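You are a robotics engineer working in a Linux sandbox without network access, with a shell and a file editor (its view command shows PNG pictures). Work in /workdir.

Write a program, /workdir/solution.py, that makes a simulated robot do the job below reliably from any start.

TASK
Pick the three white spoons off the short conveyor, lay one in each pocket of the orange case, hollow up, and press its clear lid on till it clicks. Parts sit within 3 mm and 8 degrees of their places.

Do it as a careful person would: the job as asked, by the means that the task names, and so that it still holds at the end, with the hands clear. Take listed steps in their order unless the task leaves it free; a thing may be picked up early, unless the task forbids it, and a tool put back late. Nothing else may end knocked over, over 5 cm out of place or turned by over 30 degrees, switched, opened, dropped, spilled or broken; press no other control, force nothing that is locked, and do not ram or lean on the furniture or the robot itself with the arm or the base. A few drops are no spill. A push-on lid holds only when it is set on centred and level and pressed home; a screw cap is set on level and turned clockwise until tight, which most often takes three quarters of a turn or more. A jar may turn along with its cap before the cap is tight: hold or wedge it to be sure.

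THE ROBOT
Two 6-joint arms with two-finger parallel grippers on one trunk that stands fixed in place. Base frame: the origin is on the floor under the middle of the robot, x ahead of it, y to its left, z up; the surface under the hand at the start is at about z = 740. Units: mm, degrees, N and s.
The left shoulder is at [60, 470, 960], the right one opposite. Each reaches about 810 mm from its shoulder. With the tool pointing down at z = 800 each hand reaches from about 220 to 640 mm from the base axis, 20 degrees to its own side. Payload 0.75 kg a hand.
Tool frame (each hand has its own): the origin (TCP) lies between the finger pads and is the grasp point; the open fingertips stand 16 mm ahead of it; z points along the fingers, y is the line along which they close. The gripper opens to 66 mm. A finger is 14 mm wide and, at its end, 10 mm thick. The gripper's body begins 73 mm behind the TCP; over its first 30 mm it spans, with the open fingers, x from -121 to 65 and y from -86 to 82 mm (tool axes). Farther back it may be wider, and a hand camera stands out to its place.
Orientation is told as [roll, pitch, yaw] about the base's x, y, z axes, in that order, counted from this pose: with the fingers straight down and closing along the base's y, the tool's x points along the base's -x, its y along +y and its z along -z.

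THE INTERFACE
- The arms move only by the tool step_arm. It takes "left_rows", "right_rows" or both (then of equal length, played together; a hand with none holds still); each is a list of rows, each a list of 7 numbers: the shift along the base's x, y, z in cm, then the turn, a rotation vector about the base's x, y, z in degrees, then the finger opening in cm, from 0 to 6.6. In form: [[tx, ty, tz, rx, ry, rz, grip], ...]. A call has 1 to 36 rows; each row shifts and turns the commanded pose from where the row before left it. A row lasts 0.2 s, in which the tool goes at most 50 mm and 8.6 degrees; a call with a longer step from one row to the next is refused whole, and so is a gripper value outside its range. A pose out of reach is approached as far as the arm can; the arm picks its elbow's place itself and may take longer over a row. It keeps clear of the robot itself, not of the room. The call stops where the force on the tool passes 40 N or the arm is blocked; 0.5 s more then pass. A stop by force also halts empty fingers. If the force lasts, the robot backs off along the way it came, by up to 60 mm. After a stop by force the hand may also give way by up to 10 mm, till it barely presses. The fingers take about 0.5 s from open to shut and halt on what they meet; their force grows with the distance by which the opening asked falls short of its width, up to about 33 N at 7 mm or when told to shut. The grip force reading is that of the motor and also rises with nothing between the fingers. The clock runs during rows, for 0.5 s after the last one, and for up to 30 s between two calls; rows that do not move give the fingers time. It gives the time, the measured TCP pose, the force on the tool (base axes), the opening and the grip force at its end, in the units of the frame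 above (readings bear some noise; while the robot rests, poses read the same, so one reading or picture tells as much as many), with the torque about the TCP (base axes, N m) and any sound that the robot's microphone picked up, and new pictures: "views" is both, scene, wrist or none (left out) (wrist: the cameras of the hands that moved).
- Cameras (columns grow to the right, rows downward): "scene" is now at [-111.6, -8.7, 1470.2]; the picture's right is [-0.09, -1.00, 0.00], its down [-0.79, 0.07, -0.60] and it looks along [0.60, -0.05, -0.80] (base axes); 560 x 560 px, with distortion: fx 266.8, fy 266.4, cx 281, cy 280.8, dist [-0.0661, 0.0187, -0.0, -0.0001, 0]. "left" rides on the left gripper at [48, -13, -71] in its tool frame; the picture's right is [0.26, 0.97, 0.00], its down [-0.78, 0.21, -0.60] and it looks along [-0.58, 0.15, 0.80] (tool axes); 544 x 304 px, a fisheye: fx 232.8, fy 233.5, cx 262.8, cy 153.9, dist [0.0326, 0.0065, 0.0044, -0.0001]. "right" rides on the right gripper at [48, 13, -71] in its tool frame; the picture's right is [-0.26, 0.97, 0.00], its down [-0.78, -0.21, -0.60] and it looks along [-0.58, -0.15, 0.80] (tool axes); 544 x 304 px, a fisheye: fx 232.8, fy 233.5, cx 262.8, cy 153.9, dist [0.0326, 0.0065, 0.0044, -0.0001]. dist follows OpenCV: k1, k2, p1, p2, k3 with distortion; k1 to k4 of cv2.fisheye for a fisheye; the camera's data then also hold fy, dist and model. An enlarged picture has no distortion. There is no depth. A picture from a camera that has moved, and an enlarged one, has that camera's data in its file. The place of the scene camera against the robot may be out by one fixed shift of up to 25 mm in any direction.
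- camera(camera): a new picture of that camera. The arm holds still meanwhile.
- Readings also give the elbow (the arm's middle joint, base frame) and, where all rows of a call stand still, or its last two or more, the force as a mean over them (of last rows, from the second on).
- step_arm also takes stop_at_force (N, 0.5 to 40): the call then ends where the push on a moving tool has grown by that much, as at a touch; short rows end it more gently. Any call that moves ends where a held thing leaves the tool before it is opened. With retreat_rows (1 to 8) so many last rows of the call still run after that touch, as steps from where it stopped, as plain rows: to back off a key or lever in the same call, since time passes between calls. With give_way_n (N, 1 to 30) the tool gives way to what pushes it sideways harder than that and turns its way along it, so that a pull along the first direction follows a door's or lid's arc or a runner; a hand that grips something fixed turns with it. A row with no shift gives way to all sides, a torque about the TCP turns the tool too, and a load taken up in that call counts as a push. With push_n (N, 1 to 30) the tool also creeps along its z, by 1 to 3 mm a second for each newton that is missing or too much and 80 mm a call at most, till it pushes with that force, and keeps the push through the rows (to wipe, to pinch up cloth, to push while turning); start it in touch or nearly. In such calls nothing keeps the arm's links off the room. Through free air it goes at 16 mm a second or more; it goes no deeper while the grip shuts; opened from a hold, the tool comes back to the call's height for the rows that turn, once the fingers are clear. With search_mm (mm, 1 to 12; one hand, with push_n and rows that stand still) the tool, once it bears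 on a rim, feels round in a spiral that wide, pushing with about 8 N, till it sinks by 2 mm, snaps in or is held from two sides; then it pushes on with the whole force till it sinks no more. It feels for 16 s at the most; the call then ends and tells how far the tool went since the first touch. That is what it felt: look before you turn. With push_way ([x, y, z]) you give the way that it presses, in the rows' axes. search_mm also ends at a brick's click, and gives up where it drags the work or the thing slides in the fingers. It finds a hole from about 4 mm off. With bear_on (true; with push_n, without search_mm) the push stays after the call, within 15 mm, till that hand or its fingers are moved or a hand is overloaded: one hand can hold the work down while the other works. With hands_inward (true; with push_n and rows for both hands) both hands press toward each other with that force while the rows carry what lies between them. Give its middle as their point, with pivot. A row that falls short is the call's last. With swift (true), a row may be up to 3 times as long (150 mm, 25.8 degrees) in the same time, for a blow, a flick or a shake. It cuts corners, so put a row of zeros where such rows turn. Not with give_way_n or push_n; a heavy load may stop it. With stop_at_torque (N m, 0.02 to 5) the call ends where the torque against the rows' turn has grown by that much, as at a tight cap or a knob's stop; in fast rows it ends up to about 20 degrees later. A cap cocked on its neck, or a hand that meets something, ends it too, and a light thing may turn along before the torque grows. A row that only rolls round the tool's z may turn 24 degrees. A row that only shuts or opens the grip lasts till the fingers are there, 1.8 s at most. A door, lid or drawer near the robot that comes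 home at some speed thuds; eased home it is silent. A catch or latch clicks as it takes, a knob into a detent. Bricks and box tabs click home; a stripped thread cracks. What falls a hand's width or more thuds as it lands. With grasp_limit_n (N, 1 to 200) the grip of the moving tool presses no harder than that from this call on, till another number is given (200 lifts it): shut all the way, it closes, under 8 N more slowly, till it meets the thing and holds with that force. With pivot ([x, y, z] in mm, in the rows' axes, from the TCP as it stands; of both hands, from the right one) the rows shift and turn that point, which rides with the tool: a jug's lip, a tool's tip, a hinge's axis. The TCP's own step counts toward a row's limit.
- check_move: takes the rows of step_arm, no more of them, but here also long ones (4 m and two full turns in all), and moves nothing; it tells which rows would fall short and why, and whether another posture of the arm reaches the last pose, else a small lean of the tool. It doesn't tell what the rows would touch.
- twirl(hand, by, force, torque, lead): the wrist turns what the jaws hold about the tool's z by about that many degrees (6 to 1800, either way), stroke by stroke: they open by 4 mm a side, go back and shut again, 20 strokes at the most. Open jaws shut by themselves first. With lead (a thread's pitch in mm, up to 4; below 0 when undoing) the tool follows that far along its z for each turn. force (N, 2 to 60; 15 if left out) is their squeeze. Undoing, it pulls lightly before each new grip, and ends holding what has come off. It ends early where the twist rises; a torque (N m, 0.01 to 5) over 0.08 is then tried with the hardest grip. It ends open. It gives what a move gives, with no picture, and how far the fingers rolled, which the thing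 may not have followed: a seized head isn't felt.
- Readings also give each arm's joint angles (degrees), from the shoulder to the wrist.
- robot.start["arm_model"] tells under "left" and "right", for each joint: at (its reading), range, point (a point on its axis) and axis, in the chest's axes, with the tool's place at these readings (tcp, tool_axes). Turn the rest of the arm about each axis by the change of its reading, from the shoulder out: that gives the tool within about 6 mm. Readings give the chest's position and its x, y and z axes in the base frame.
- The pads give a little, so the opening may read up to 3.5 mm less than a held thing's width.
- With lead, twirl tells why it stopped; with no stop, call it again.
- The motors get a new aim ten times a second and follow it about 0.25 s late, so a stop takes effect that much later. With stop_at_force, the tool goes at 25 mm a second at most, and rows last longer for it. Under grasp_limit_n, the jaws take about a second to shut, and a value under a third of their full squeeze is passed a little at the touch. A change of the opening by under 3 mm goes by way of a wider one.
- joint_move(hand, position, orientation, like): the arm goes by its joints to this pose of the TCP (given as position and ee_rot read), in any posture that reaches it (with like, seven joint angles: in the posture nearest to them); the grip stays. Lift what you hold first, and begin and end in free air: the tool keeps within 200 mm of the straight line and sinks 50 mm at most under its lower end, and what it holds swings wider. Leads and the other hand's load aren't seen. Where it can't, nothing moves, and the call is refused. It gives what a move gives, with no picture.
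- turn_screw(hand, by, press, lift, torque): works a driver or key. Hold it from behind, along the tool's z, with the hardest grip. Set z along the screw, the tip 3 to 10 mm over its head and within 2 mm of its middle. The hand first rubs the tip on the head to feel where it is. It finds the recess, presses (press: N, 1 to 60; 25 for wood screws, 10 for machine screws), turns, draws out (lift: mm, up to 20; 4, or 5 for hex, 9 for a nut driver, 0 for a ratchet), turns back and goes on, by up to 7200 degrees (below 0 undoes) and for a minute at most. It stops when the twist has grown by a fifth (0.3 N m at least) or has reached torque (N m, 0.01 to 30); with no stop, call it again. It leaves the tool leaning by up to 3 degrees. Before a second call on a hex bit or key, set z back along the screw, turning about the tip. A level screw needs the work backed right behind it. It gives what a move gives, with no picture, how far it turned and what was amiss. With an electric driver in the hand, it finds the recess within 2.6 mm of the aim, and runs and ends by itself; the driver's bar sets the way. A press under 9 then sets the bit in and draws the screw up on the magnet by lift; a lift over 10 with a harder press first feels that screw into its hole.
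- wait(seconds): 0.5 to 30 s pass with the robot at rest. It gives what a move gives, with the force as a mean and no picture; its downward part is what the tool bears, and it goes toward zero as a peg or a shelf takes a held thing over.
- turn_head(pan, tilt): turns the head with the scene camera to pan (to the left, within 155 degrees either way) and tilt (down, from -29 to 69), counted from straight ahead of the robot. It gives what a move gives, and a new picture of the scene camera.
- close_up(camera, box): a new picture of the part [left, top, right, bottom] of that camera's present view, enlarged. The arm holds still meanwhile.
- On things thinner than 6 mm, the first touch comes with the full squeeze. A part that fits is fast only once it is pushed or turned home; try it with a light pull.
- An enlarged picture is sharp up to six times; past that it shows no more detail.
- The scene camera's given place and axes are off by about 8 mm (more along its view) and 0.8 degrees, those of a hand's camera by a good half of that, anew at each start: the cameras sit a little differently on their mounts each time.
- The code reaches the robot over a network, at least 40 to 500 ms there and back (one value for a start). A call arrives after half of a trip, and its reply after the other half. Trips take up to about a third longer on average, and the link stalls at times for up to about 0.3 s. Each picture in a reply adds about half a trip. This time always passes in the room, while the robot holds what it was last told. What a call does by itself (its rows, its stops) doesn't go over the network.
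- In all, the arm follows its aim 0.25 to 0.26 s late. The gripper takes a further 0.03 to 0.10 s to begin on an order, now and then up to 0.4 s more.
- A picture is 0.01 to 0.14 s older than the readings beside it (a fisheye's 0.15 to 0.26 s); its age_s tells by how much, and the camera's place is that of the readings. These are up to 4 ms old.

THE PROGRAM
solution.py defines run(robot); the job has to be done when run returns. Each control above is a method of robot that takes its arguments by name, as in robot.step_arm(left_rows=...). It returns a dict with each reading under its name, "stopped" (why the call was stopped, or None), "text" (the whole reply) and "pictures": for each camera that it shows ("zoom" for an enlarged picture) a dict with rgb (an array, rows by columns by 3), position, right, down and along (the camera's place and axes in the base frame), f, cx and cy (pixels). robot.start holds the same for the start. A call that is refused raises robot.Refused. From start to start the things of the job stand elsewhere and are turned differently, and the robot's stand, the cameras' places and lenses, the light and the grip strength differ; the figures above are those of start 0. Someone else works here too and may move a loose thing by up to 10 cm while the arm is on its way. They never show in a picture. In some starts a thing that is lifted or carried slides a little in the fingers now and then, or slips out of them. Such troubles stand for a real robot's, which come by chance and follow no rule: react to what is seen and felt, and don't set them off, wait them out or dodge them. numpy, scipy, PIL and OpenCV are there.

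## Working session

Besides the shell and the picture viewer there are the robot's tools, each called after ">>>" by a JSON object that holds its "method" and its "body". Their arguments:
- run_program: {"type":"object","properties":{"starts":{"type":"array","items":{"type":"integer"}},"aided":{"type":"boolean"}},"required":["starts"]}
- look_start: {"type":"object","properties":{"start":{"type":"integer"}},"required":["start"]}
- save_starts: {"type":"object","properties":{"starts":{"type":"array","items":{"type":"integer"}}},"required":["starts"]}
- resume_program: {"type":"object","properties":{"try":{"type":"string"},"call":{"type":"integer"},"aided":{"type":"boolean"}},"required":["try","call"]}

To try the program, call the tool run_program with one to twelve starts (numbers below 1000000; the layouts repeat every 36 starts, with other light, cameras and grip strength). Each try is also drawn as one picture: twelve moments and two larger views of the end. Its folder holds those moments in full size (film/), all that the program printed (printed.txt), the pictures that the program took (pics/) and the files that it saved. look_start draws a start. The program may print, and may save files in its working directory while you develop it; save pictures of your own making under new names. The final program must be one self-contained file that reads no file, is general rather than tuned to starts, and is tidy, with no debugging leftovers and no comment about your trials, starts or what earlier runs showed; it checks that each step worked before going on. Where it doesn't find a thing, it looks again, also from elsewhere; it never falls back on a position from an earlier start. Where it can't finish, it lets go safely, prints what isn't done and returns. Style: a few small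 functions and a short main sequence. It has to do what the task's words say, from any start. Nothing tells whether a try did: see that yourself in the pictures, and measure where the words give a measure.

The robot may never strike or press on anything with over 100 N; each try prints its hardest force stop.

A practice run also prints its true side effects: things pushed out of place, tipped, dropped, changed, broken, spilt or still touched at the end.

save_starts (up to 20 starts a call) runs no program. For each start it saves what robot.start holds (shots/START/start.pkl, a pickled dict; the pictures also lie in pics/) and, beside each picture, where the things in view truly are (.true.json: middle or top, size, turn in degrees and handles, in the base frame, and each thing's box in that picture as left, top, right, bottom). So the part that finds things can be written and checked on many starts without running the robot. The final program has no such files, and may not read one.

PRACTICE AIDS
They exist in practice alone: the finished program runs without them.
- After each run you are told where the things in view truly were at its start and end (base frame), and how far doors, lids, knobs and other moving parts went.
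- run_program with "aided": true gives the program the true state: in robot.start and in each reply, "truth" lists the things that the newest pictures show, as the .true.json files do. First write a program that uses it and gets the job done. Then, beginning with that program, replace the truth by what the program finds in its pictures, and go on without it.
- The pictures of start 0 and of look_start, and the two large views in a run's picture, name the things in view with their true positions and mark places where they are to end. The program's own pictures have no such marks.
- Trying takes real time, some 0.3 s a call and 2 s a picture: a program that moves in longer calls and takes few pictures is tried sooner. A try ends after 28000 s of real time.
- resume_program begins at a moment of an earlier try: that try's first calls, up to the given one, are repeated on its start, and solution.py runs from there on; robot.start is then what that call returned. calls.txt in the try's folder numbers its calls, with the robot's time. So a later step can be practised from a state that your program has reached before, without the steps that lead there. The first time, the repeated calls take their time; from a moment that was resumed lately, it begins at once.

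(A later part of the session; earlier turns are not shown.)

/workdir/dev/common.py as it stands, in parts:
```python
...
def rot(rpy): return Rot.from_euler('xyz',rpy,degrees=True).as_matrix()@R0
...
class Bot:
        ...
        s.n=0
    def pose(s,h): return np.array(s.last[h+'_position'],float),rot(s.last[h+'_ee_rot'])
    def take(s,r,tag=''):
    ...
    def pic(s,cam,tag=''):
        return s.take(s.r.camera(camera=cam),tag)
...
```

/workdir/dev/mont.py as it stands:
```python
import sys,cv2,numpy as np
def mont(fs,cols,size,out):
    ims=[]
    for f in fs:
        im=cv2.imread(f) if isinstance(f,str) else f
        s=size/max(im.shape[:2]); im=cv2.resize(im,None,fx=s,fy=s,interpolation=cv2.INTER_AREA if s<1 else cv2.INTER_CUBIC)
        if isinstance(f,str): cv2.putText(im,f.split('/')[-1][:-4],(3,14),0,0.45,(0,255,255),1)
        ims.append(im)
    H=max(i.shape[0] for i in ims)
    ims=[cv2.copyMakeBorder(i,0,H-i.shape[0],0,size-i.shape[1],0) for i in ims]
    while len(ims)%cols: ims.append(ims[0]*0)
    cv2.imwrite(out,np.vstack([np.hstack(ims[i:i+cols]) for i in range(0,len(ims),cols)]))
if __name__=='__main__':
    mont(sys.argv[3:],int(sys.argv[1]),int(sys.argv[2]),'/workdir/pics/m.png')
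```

View /workdir/pics/m1.png

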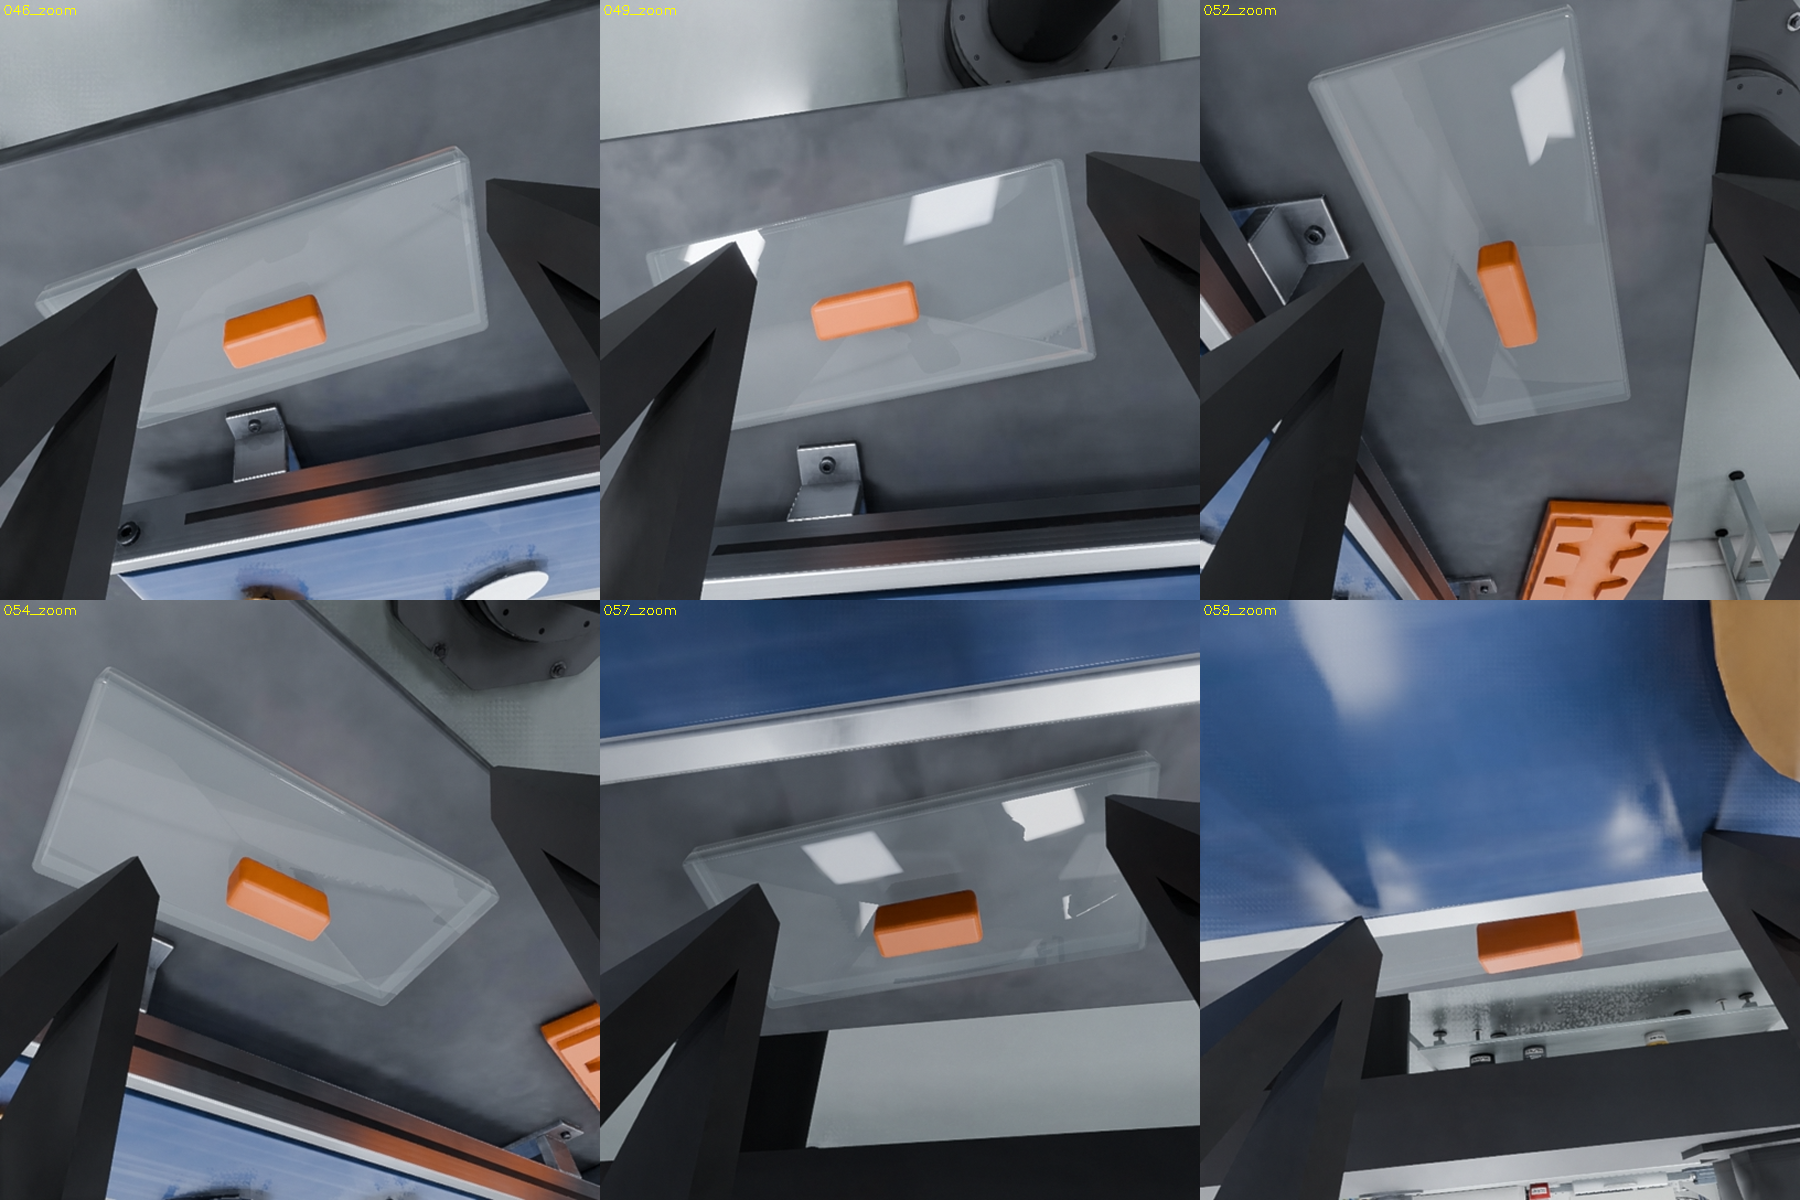

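View /workdir/pics/m.png

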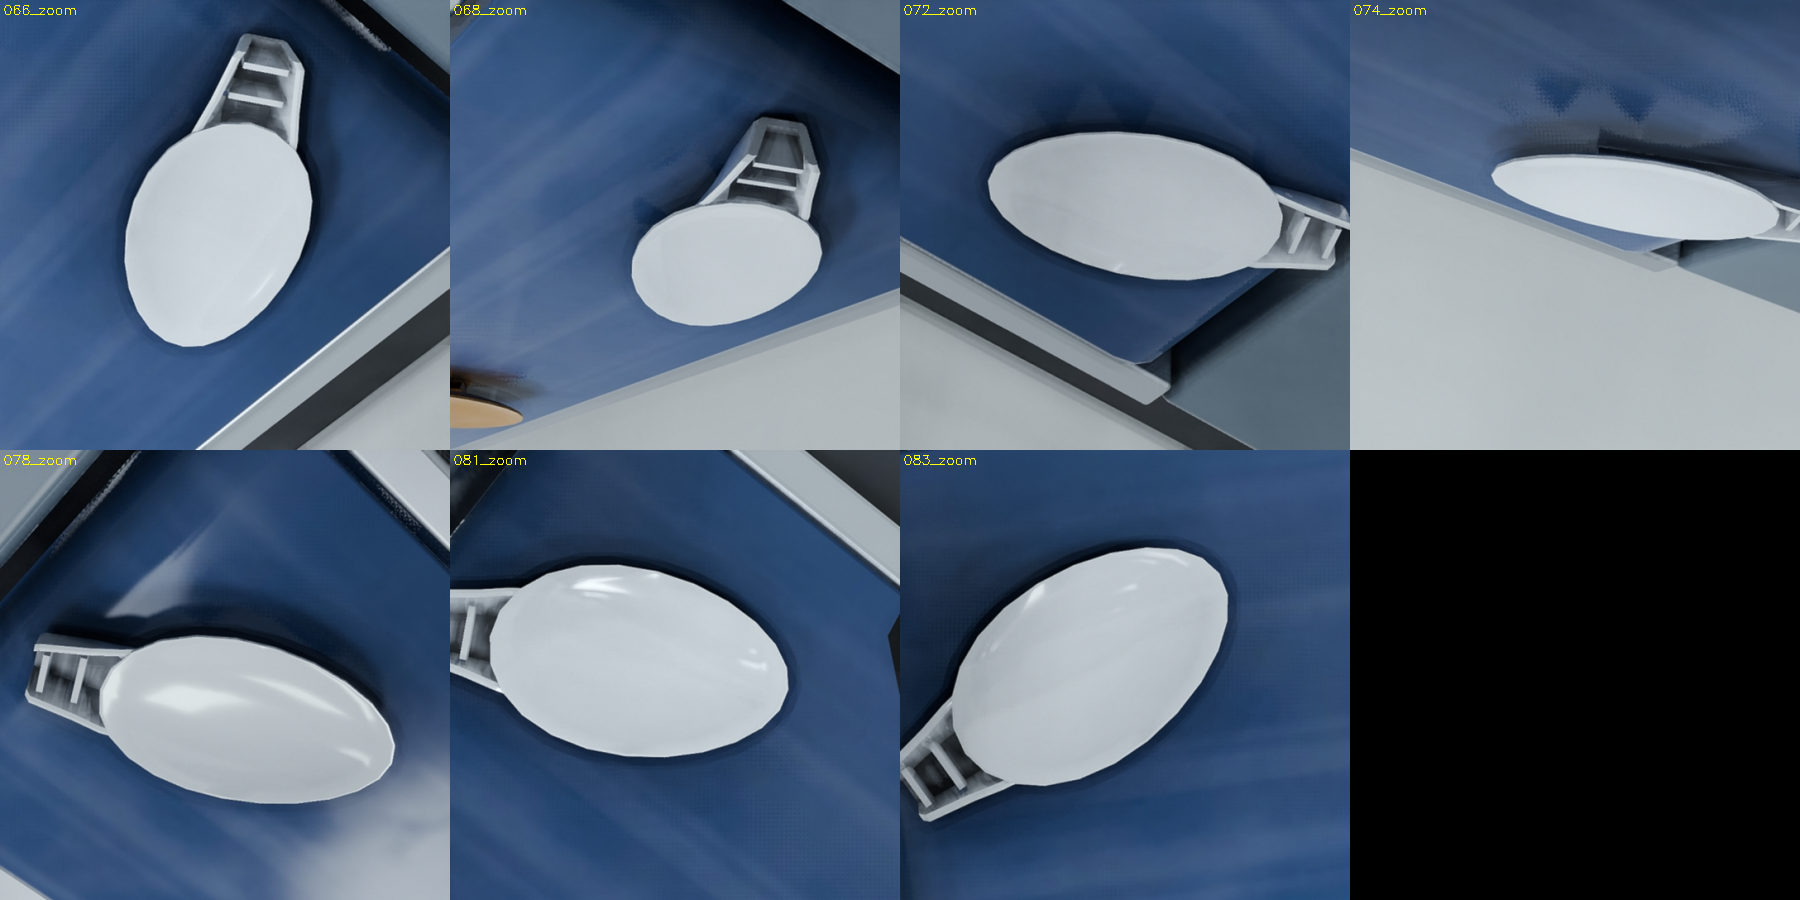

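```bash
cd /workdir; cat > dev/vis.py <<'EOF'
import numpy as np, cv2, json
from scipy.spatial.transform import Rotation as Rot
from scipy.ndimage import map_coordinates
def frame(p=(0,0,0),turn=(0,0,0)):
    T=np.eye(4); T[:3,:3]=Rot.from_rotvec(turn,degrees=True).as_matrix(); T[:3,3]=p; return T
def inv(T): return np.linalg.inv(T)
def apply(T,P): return np.asarray(P)@T[:3,:3].T+T[:3,3]
def delta(T): return np.r_[T[:3,3],Rot.from_matrix(T[:3,:3]).as_rotvec(degrees=True)]
def nudge(T,d):
    N=frame((0,0,0),d[3:])@T; N[:3,3]=T[:3,3]+d[:3]; return N
class Pic:
    def __init__(s,d):
        s.rgb=d['rgb']; s.f=d['f']; s.c=np.array([d['cx'],d['cy']])
        s.T=np.eye(4); s.T[:3,:3]=Rot.from_matrix(np.array([d['right'],d['down'],d['along']]).T).as_matrix(); s.T[:3,3]=d['position']
    def px(s,P):
        q=apply(inv(s.T),P); return s.c+s.f*q[...,:2]/np.maximum(q[...,2:],1)
def load(f):
    d=json.load(open(f[:-4]+'.json')); d['rgb']=cv2.imread(f)[...,::-1]; return Pic(d)
def slab(a,b,z0,z1): return np.array([(x,y,z) for x in(-a,a) for y in(-b,b) for z in(z0,z1)],float)
def rim(pic,T,V,gap=6,idx=False):
    """samples along a closed polygon V (object frame): points, outward image normals"""
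    uv=pic.px(apply(T,V)); e=np.roll(uv,-1,0)-uv; L=np.linalg.norm(e,axis=1)
    sg=np.sign(np.sum(uv[:,0]*e[:,1]-uv[:,1]*e[:,0]))
    n=np.minimum(np.round(L/gap),60).astype(int); i=np.repeat(np.arange(len(V)),n)
    t=np.concatenate([(np.arange(k)+.5)/max(k,1) for k in n])[:,None]
    P=V[i]*(1-t)+np.roll(V,-1,0)[i]*t
    N=sg*np.c_[e[i,1],-e[i,0]]/L[i,None]
    return (P,N,i,t) if idx else (P,N)
def hull(pic,T,V): return cv2.convexHull(pic.px(apply(T,V)).astype(np.float32),returnPoints=False)[:,0]
def mask(pic,T,solids,grow=0):
    m=np.zeros(pic.rgb.shape[:2],np.uint8)
    for V in solids: cv2.fillConvexPoly(m,np.round(np.clip(pic.px(apply(T,V[hull(pic,T,V)])),-2e4,2e4)*16).astype(np.int32),1,shift=4)
    return cv2.dilate(m,np.ones((2*grow+1,)*2,np.uint8)) if grow else m
def at(im,uv,order=1,out=np.nan): return map_coordinates(im,[uv[...,1],uv[...,0]],order=order,cval=out)
def search(im,uv,N,r):
    """offset along N to the strongest fall of im, and its strength"""
    s=np.arange(-r-1,r+1.01,.5); v=at(im,uv[:,None]+s[None,:,None]*N[:,None])
    g=np.nan_to_num(v[:,:-2]-v[:,2:]); k=1+np.argmax(g[:,1:-1]*(1-.3*(s[2:-2]/r)**2),1); j=np.arange(len(k))
    a,b,c=g[j,k-1],g[j,k],g[j,k+1]
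    return s[k+1]+.25*np.clip((c-a)/np.maximum(2*b-a-c,1e-6),-1,1),b
def draw(pic,T,polys,im=None,col=(0,255,0),k=2):
    if im is None: im=cv2.resize(np.ascontiguousarray(pic.rgb[...,::-1]),None,fx=k,fy=k,interpolation=cv2.INTER_CUBIC)
    for V in polys: cv2.polylines(im,[np.round(np.clip((pic.px(apply(T,V))+.5)*k-.5,-2e4,2e4)*16).astype(np.int32)],True,col,1,cv2.LINE_AA,4)
    return im
EOF
cat > dev/spoonfit.py <<'EOF'
from vis import *
from scipy.optimize import least_squares
from mont import mont
names=dict(a=26.5,b=17,x0=7.5,egg=0,xn=-16,wn=10,xk=-31,wk=6.5,zn=7,zk=7,xe=-34,we=5,ze=2,wbn=9,wbk=6,xb=-33)
def model(g):
    t=np.radians(np.arange(0,360,15)); E=np.c_[g['x0']+g['a']*np.cos(t),g['b']*np.sin(t)*(1+g['egg']*np.cos(t)),np.full(len(t),8.)]
    H=[]
    for s in(-1,1): H+=[(g['xn'],s*g['wn'],g['zn']),(g['xk'],s*g['wk'],g['zk']),(g['xe'],s*g['we'],g['ze']),(g['xn'],s*g['wbn'],2)]
    return [np.r_[E,E*[1,.97,0]+[0,0,7.2]],np.array(H)]
fs=['066','068','072','078','081','083']
pics=[load(f'/workdir/runs/006_start1/pics/{f}_zoom.png') for f in fs]
ims=[cv2.GaussianBlur(p.rgb.min(2).astype(np.float32),(0,0),1) for p in pics]
Ts=[]
for p,im in zip(pics,ims):
    T=frame((504,137,810),(0,0,-62)); best=None
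    th=(im>130).astype(np.float32)*2-1
    for dx in range(-20,21,2):
        for dy in range(-20,21,2):
            U=nudge(T,[dx,dy,0,0,0,0]); m=mask(p,U,model(names)); sc=th[m>0].sum()
            if best is None or sc>best[0]: best=(sc,U)
    Ts.append(best[1])
T0=list(Ts); x=np.array(list(names.values()),float); x0=x.copy(); ds=np.zeros((len(fs),6))
for r in(25,15,10,6,4,3,3):
    g=dict(zip(names,x)); M=model(g); obs=[]
    for k,(p,im) in enumerate(zip(pics,ims)):
        T=nudge(T0[k],ds[k]); m=mask(p,T,M)
        for j,V in enumerate(M):
            h=hull(p,T,V); P,N,i,t=rim(p,T,V[h],idx=True); uv=p.px(apply(T,P))
            o,st=search(im,uv,N,r); ok=(at(m,uv+3*N,0,1)==0)&(st>4)
            obs.append((k,j,h[i[ok]],np.roll(h,-1)[i[ok]],t[ok],N[ok],(uv+o[:,None]*N)[ok]))
    def res(z):
        M=model(dict(zip(names,z))); d=z[len(names):].reshape(-1,6); out=[]
        for k,j,a,b,t,N,q in obs:
            out.append(((pics[k].px(apply(nudge(T0[k],d[k]),M[j][a]*(1-t)+M[j][b]*t))-q)*N).sum(1))
        g=dict(zip(names,z))
        return np.concatenate(out+[(z[:len(names)]-x0)*(.5 if r<15 else 10),[50*(g['x0']+g['a']-34),50*(g['xe']+34),20*(g['b']-17)],(d/[30,30,8,3,3,10]).ravel()])
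    s=least_squares(res,np.r_[x,ds.ravel()],loss='cauchy',f_scale=r/4,max_nfev=20); x=s.x[:len(names)]; ds=s.x[len(names):].reshape(-1,6)
print({k:round(float(v),2) for k,v in zip(names,x)},np.median(np.abs(s.fun)))
M=model(dict(zip(names,x))); out=[]
for k,p in enumerate(pics):
    T=nudge(T0[k],ds[k]); print(delta(T@inv(frame((504,137,810),(0,0,-62))))[3:].round(1),(T[:3,3]-[504,137,810]).round(1))
    out.append(draw(p,T,[V[hull(p,T,V)] for V in M]))
mont(out,3,560,'/workdir/pics/m.png')
EOF
cd dev; time python3 spoonfit.py
```

```text
{'a': 28.27, 'b': 17.44, 'x0': 5.73, 'egg': -0.1, 'xn': -14.1, 'wn': 10.78, 'xk': -31.0, 'wk': 6.5, 'zn': 7.75, 'zk': 7.0, 'xe': -34.0, 'we': 6.47, 'ze': 7.67, 'wbn': 6.61, 'wbk': 6.0, 'xb': -33.0} 0.14238116427657535
[-3.4  2.8  1.6] [ 0.8 -2.4 -6.4]
[-3.4  2.   2.5] [13.   0.8 -1.7]
[-3.4  3.   0.2] [ -3.9   5.3 -10.5]
[-4.5  4.   1.2] [-5.8 -5.6 -1.7]
[-2.8  3.7  2.7] [ -3.3   8.4 -15.2]
[-2.   1.7  3.2] [  1.1   8.2 -11.9]
real	0m14.802s
user	0m22.907s
sys	0m0.544s
```

View /workdir/pics/m.png

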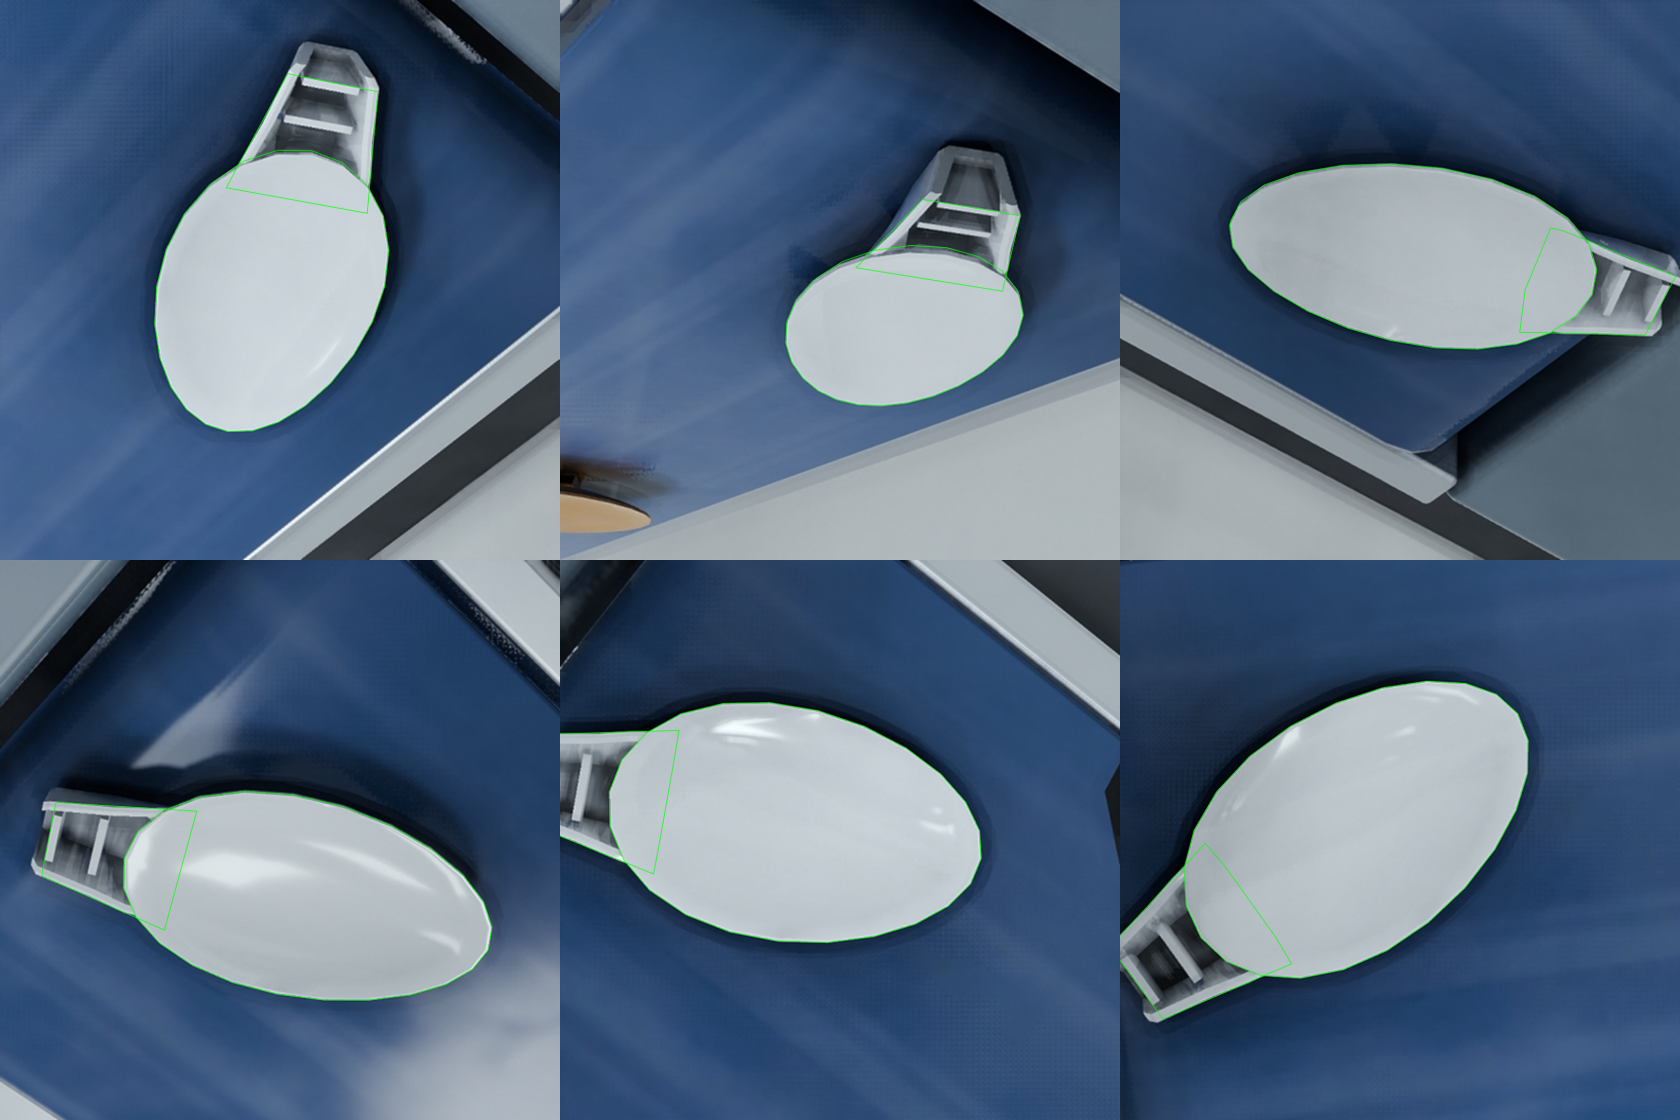

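```bash
cd /workdir/dev; cat > shapefit.py <<'EOF'
from vis import *
from scipy.optimize import least_squares
from mont import mont
def shapefit(names,model,pics,ims,T0,extra,radii,sig=(30,30,8,3,3,10),faces=None,ims2=None,hide=None,thr=4,wp=.5):
    x=np.array(list(names.values()),float); x0=x.copy(); ds=np.zeros((len(pics),6))
    def allm(g,k): return model(g,k)+(faces(g) if faces else [])
    for r in radii:
        g=dict(zip(names,x)); obs=[]
        for k,(p,im) in enumerate(zip(pics,ims)):
            M=model(g,k); T=nudge(T0[k],ds[k]); m=mask(p,T,M)
            for j,V in enumerate(allm(g,k)):
                solid=j<len(M)
                h=hull(p,T,V) if solid else np.arange(len(V)); P,N,i,t=rim(p,T,V[h],idx=True); uv=p.px(apply(T,P))
                if not len(P): continue
                o,st=search(im if solid else ims2[k],uv,N,r); ok=((at(m,uv+2*N,0,1)==0)==solid)&(st>thr)
                if hide is not None: ok&=at(hide[k],uv,0,1)==0
                obs.append((k,j,h[i[ok]],np.roll(h,-1)[i[ok]],t[ok],N[ok],(uv+o[:,None]*N)[ok]))
        def res(z):
            g=dict(zip(names,z)); d=z[len(names):].reshape(-1,6); out=[]
            Ms=[allm(g,k) for k in range(len(pics))]; Ts=[inv(pics[k].T)@nudge(T0[k],d[k]) for k in range(len(pics))]
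            for k,j,a,b,t,N,q in obs:
                c=apply(Ts[k],Ms[k][j][a]*(1-t)+Ms[k][j][b]*t)
                out.append(((pics[k].c+pics[k].f*c[:,:2]/c[:,2:]-q)*N).sum(1))
            return np.concatenate(out+[(z[:len(names)]-x0)*(wp if r<9 else 10),extra(g,d),(d/sig).ravel()])
        s=least_squares(res,np.r_[x,ds.ravel()],loss='soft_l1' if r>6 else 'cauchy',f_scale=r/4,max_nfev=12); x=s.x[:len(names)]; ds=s.x[len(names):].reshape(-1,6)
    print({k:round(float(v),2) for k,v in zip(names,x)},np.median(np.abs(s.fun)))
    g=dict(zip(names,x)); out=[]; Ts=[]
    for k,p in enumerate(pics):
        T=nudge(T0[k],ds[k]); Ts.append(T)
        out.append(draw(p,T,[V[hull(p,T,V)] for V in model(g,k)]+(faces(g) if faces else [])))
    return g,Ts,out
def grid(p,T,M,th,rng=24,st=3):
    best=None
    for dx in range(-rng,rng+1,st):
        for dy in range(-rng,rng+1,st):
            U=nudge(T,[dx,dy,0,0,0,0]); sc=th[mask(p,U,M)>0].sum()
            if best is None or sc>best[0]: best=(sc,U)
    return best[1]
EOF
cat > spoonfit.py <<'EOF'
from shapefit import *
names=dict(a=27.5,b=17,x0=6.5,egg=-.1,xn=-14,wn=10.4,wk=6.3,zn=7.5,zk=7.5,we=3.5,ze=0,wbn=6)
def model(g,k=0):
    t=np.radians(np.arange(0,360,15)); E=np.c_[g['x0']+g['a']*np.cos(t),g['b']*np.sin(t)*(1+g['egg']*np.cos(t)),np.full(len(t),8.)]
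    H=[]
    for s in(-1,1): H+=[(-14,s*g['wn'],g['zn']),(-34,s*g['wk'],g['zk']),(-34,s*g['we'],g['ze']),(-14,s*g['wbn'],1)]
    return [np.r_[E,E*[1,.97,0]+[0,0,7.2]],np.array(H)]
fs=['066','068','072','078','081','083']
pics=[load(f'/workdir/runs/006_start1/pics/{f}_zoom.png') for f in fs]
ims=[cv2.GaussianBlur(np.minimum(p.rgb[...,0],110).astype(np.float32)*.7+.3*p.rgb[...,0],(0,0),1) for p in pics]
T=frame((504,137,810),(0,0,-62)); 
Ts=[grid(p,nudge(T,[0,0,-7,-3.4,3,2]),model(names),(p.rgb[...,0]>110)*2.-1,20,2) for p in pics]
g,Ts,out=shapefit(names,model,pics,ims,Ts,lambda g,d:[50*(g['x0']+g['a']-34)],(12,10,8,6,4,3,3))
for U in Ts: print(delta(U@inv(T))[3:].round(1),(U[:3,3]-T[:3,3]).round(1))
mont(out,3,400,'/workdir/pics/m1.png')
EOF
cat > fingfit.py <<'EOF'
from shapefit import *
import pickle
from common import rot,camR
L=pickle.load(open('/workdir/runs/006_start1/log.pkl','rb'))
pics=[];W=[];Ts=[];H=[]
for tag,r,last,cmd in L:
    if tag.startswith('fing') and 'zoom' in r['pictures']:
        p=Pic(r['pictures']['zoom']); h='left' if p.T[1,3]>0 else 'right'
        if last[h+'_gripper_width']<10: print('shut',last[h+'_gripper_width']);continue
        T=np.eye(4);T[:3,:3]=rot(last[h+'_ee_rot']);T[:3,3]=last[h+'_position']
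        p.T=inv(T)@p.T; print(h,last[h+'_gripper_width'],p.T[:3,3].round(1),p.f)
        pics.append(p);W.append(last[h+'_gripper_width']);H.append(h)
names=dict(xa=3.5,xb=-3.5,yi=0,th=1.5,zt=16,xa2=22,xb2=-20,yi2=0,yo2=16)
def model(g,k):
    V=np.array([(g['xa'],g['yi'],g['zt']),(g['xb'],g['yi'],g['zt']),(g['xa'],g['yi']+g['th'],g['zt']),(g['xb'],g['yi']+g['th'],g['zt']),(g['xa2'],g['yi2'],-30),(g['xb2'],g['yi2'],-30),(g['xa2'],g['yo2'],-30),(g['xb2'],g['yo2'],-30)])+[0,W[k]/2,0]
    return [V,V*[1,-1,1]]
if __name__=='__main__':
    out=[draw(p,np.eye(4),[V[hull(p,np.eye(4),V)] for V in model(names,k)]) for k,p in enumerate(pics)]
    mont(out,4,400,'/workdir/pics/m.png')
EOF
python3 spoonfit.py; python3 fingfit.py; python3 -c "
import cv2,numpy as np
a=cv2.imread('/workdir/pics/m1.png');b=cv2.imread('/workdir/pics/m.png');cv2.imwrite('/workdir/pics/m.png',np.vstack([cv2.copyMakeBorder(a,0,0,0,400,0),b]))"
```

```text
{'a': 28.27, 'b': 17.44, 'x0': 5.73, 'egg': -0.1, 'xn': -14.0, 'wn': 10.64, 'wk': 6.55, 'zn': 8.19, 'zk': 7.66, 'we': 4.03, 'ze': -1.54, 'wbn': 6.78} 0.13178976183427438
[-3.5  3.   1.6] [ 0.5 -2.1 -5.9]
[-3.3  2.   2.4] [12.8  1.1 -1.5]
[-3.1  3.   0.5] [ -4.    5.3 -10.5]
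[-4.7  4.3  1.1] [-5.7 -5.5 -1.5]
[-2.4  4.1  2.8] [ -3.3   8.5 -14.8]
[-2.9  3.   3.2] [  0.9   8.1 -11.6]
left 66.0 [ 47.4 -13.2 -69.7] 315.9
left 45.1 [ 47.5 -13.1 -69.9] 315.9
left 24.9 [ 47.6 -13.  -69.8] 315.9
left 24.9 [ 47.5 -13.  -69.9] 943.5
shut 0.0
right 66.1 [ 48.6  14.  -71.4] 315.9
right 44.9 [ 48.6  13.8 -71.2] 315.9
right 24.8 [ 48.3  14.  -71.2] 315.9
right 24.8 [ 48.3  14.  -71.3] 943.5
shut 0.1
```

View /workdir/pics/m.png

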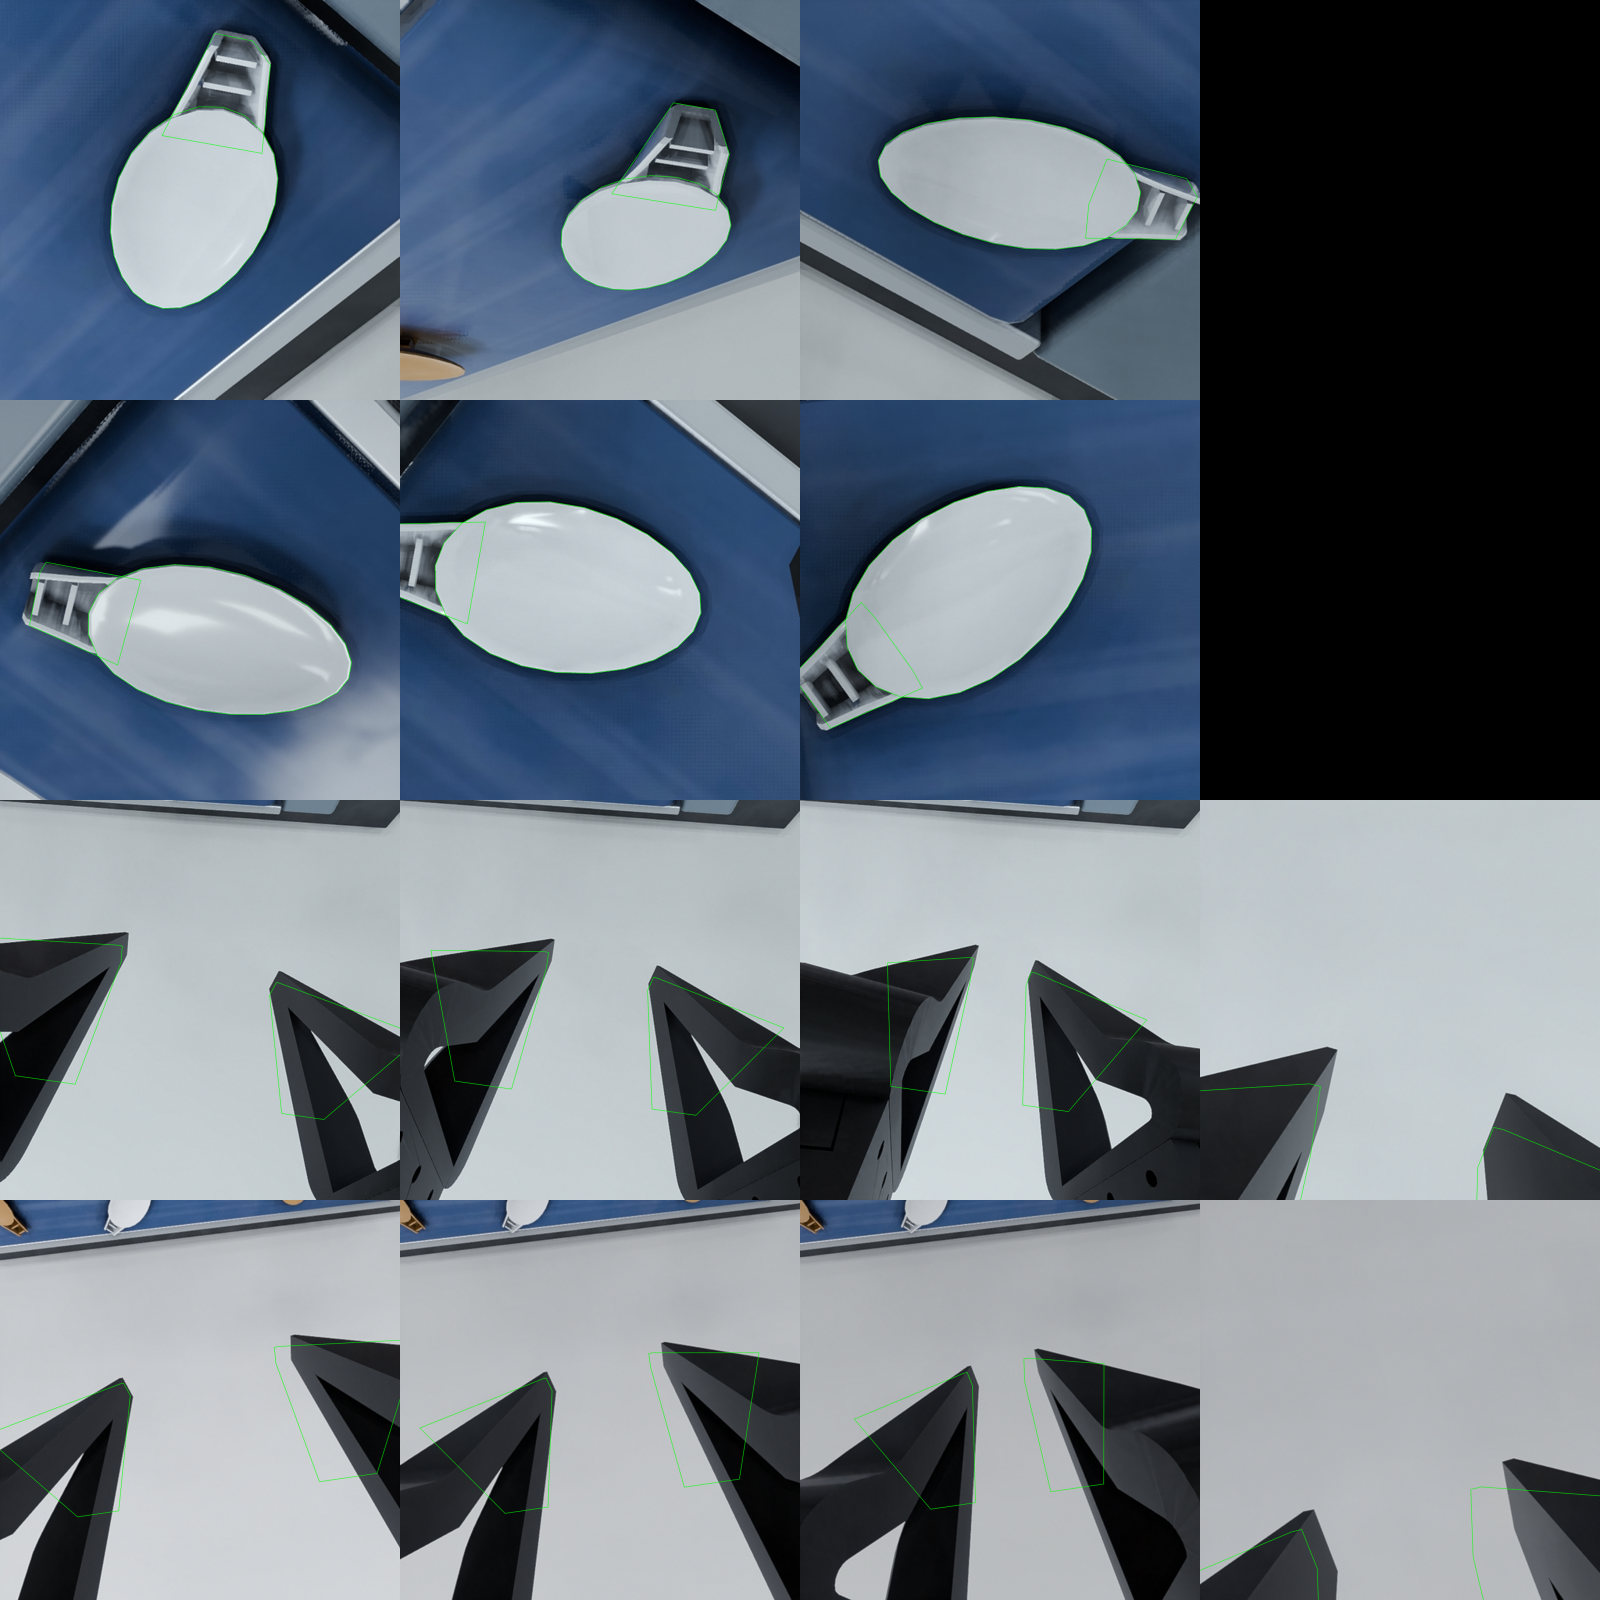

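```bash
cd /workdir/dev; sed -i 's/names=dict(a=27.5,b=17,x0=6.5/names=dict(a=27.57,b=17,x0=6.43/; s/(12,10,8,6,4,3,3)/(12,10,10,10,6,4,3,3)/; s/lambda g,d:\[50\*(g\[.x0.\]+g\[.a.\]-34)\]/lambda g,d:[]/' spoonfit.py
sed -i "s/E=np.c_\[g\['x0'\]+g\['a'\]\*np.cos(t),g\['b'\]/E=np.c_[34-g['a']+g['a']*np.cos(t),17/" spoonfit.py
python3 - <<'EOF'
import re
s=open('spoonfit.py').read()
s=s.replace("(-34,s*g['wk'],g['zk']),(-34,s*g['we'],g['ze'])","(g['xk'],s*g['wk'],g['zk']),(g['xk'],s*g['we'],g['ze'])").replace("xn=-14","xk=-34.5")
open('spoonfit.py','w').write(s)
EOF
python3 spoonfit.py
cat > fingfit2.py <<'EOF'
from fingfit import *
names=dict(xa=4,th=1.5,yi=0,xa2=22,xb2=-20,yi2=0,yo2=16,yo3=16)
def model(g,k):
    V=np.array([(g['xa'],g['yi'],16),(-g['xa'],g['yi'],16),(g['xa'],g['yi']+g['th'],16),(-g['xa'],g['yi']+g['th'],16),(g['xa2'],g['yi2'],-30),(g['xb2'],g['yi2'],-30),(g['xa2'],g['yo2'],-30),(g['xb2'],g['yo3'],-30)])+[0,W[k]/2,0]
    return [V,V*[1,-1,1]]
ims=[cv2.GaussianBlur(-p.rgb.mean(2).astype(np.float32),(0,0),1) for p in pics]
def extra(g,d): return np.concatenate([(d[k]-d[4*(k//4)])*[3,3,3,5,5,5] for k in range(8) for _ in range(8)])
Ts=[frame((3,0,1))]*4+[frame((3,3,1))]*4
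g,Ts,out=shapefit(names,model,pics,ims,Ts,extra,(40,25,15,10,8,6,6,4,3,3),sig=(5,5,5,.3,.3,.3),thr=15)
for T in Ts: print(delta(T).round(2))
mont(out,4,400,'/workdir/pics/m.png')
EOF
python3 fingfit2.py
cat > casefit.py <<'EOF'
from shapefit import *
names=dict(Li=91.8,Wi=41.7,yb=17,yh=-15,pitch=60,wb=16.3,wh=14.2,we=7.2,ye=-35.6,hb=13.5,yt=35.2,wt=3.7,zb=1,w1=13,w2=8.5,w3=9.5,Wb=45.8,Lb=95.8)
def faces(g):
    out=[]
    for half,side in(([(g['wb'],g['yb']),(g['w1'],26),(g['w2'],32),(g['wt'],g['yt'])],1),([(g['wh'],g['yh']),(g['w3'],-25),(g['we'],g['ye'])],-1)):
        notch=[(-x,y) for x,y in half]+half[::-1]
        V=[(-g['Li'],side*g['Wi']),(-g['Li'],half[0][1])]+[(x+k*g['pitch'],y) for k in(-1,0,1) for x,y in notch]+[(g['Li'],half[0][1]),(g['Li'],side*g['Wi'])]
        out.append(np.c_[V,np.full(len(V),21.)])
    return out
def model(g,k=0):
    return [slab(g['Lb'],g['Wb'],g['zb'],g['hb'])]+[np.array([(x,y,z) for x in(-g['Li'],g['Li']) for y in ys for z in(g['hb'],21)]) for ys in((g['yb'],g['Wi']),(g['yh'],-g['Wi']))]
def orange(p):
    a=p.rgb.astype(np.float32); return cv2.GaussianBlur((a[...,0]-a[...,2])/(a[...,0]+40)*255,(0,0),1)
if __name__=='__main__':
    fs=['006','008','015','018','022','025','029','040']
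    pics=[load(f'/workdir/runs/005_start1/pics/{f}_zoom.png') for f in fs]
    ims=[orange(p) for p in pics]; ims=[np.minimum(i,70) for i in ims]; ims2=[cv2.GaussianBlur(p.rgb[...,2].astype(np.float32),(0,0),1) for p in pics]
    T=frame((325,54,740),(0,0,75)); 
    hide=[cv2.dilate(cv2.morphologyEx((p.rgb.max(2)<55).astype(np.uint8),cv2.MORPH_OPEN,np.ones((9,9))),np.ones((9,9))) for p in pics]
    Ts=[grid(p,nudge(T,[0,0,-3,-2.1,4,2.5]),model(names),((i>40)*2.-1)*(1-h),24,2) for p,i,h in zip(pics,ims,hide)]
    g,Ts,out=shapefit(names,model,pics,ims,Ts,lambda g,d:[5*(g['pitch']-60)]*20,(12,9,6,4,3,3),faces=faces,ims2=ims2,hide=hide,thr=3)
    for U in Ts: print(delta(U@inv(T))[3:].round(1),(U[:3,3]-T[:3,3]).round(1))
    mont(out[:2]+out[3:5],2,700,'/workdir/pics/m1.png')
EOF
time python3 casefit.py
```

```text
{'a': 27.73, 'b': 17.0, 'x0': 6.43, 'egg': -0.1, 'xk': -33.89, 'wn': 10.22, 'wk': 6.01, 'zn': 8.22, 'zk': 7.96, 'we': 3.8, 'ze': -0.45, 'wbn': 6.63} 0.1640665086599309
[-3.1  3.2  1.8] [-1.6  0.6 -2.4]
[-3.1  2.6  2.9] [9.3 5.  0.7]
[-2.2  3.   1.6] [-5.7  4.6 -7.8]
[-9.4  4.8  4.6] [-6.3 -5.9 -2. ]
[-0.3  3.9  2.8] [ -3.7   9.5 -10.6]
[-0.2  4.1  3.1] [ 0.7  9.2 -7.4]
left 66.0 [ 47.4 -13.2 -69.7] 315.9
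left 45.1 [ 47.5 -13.1 -69.9] 315.9
left 24.9 [ 47.6 -13.  -69.8] 315.9
left 24.9 [ 47.5 -13.  -69.9] 943.5
shut 0.0
right 66.1 [ 48.6  14.  -71.4] 315.9
right 44.9 [ 48.6  13.8 -71.2] 315.9
right 24.8 [ 48.3  14.  -71.2] 315.9
right 24.8 [ 48.3  14.  -71.3] 943.5
shut 0.1
{'xa': 4.98, 'th': 1.7, 'yi': -0.0, 'xa2': 13.9, 'xb2': -21.73, 'yi2': 4.65, 'yo2': 22.29, 'yo3': 17.24} 0.10128617727957356
[ 1.98  1.09  5.15  0.03 -0.24  0.42]
[ 2.02  1.17  5.17  0.04 -0.23  0.4 ]
[ 2.05  1.19  5.14  0.03 -0.25  0.4 ]
[ 1.92  1.32  5.16 -0.01 -0.25  0.47]
[ 4.6   4.52 -6.59  0.3   0.09 -0.33]
[ 4.7   4.36 -6.61  0.27  0.08 -0.3 ]
[ 4.47  4.59 -6.7   0.31  0.1  -0.36]
[ 4.44  4.69 -6.61  0.34  0.09 -0.4 ]
{'Li': 91.91, 'Wi': 41.98, 'yb': 17.23, 'yh': -14.49, 'pitch': 60.0, 'wb': 16.18, 'wh': 13.88, 'we': 7.25, 'ye': -35.43, 'hb': 13.01, 'yt': 35.49, 'wt': 3.93, 'zb': 3.45, 'w1': 13.04, 'w2': 8.63, 'w3': 9.56, 'Wb': 46.55, 'Lb': 96.59} 0.3342400227811032
[-2.   4.4  0.9] [-11.6  -0.9   2. ]
[-2.2  5.5  0.7] [-7.  17.   0.5]
[-0.7  4.1  2.8] [-8.   9.7 -8.2]
[-1.4  4.1  3. ] [-3.5  5.9 -4.8]
[-2.   4.4  2.9] [-3.6 -0.4 -0.6]
[-2.2  4.9  2.5] [-6.5 -3.6  3.1]
[-2.2  4.7  1.9] [-9.9 -2.7  3.3]
[-0.9  4.1  2.1] [-10.8   8.   -5.8]
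real	0m12.625s
user	0m17.507s
sys	0m0.104s
```

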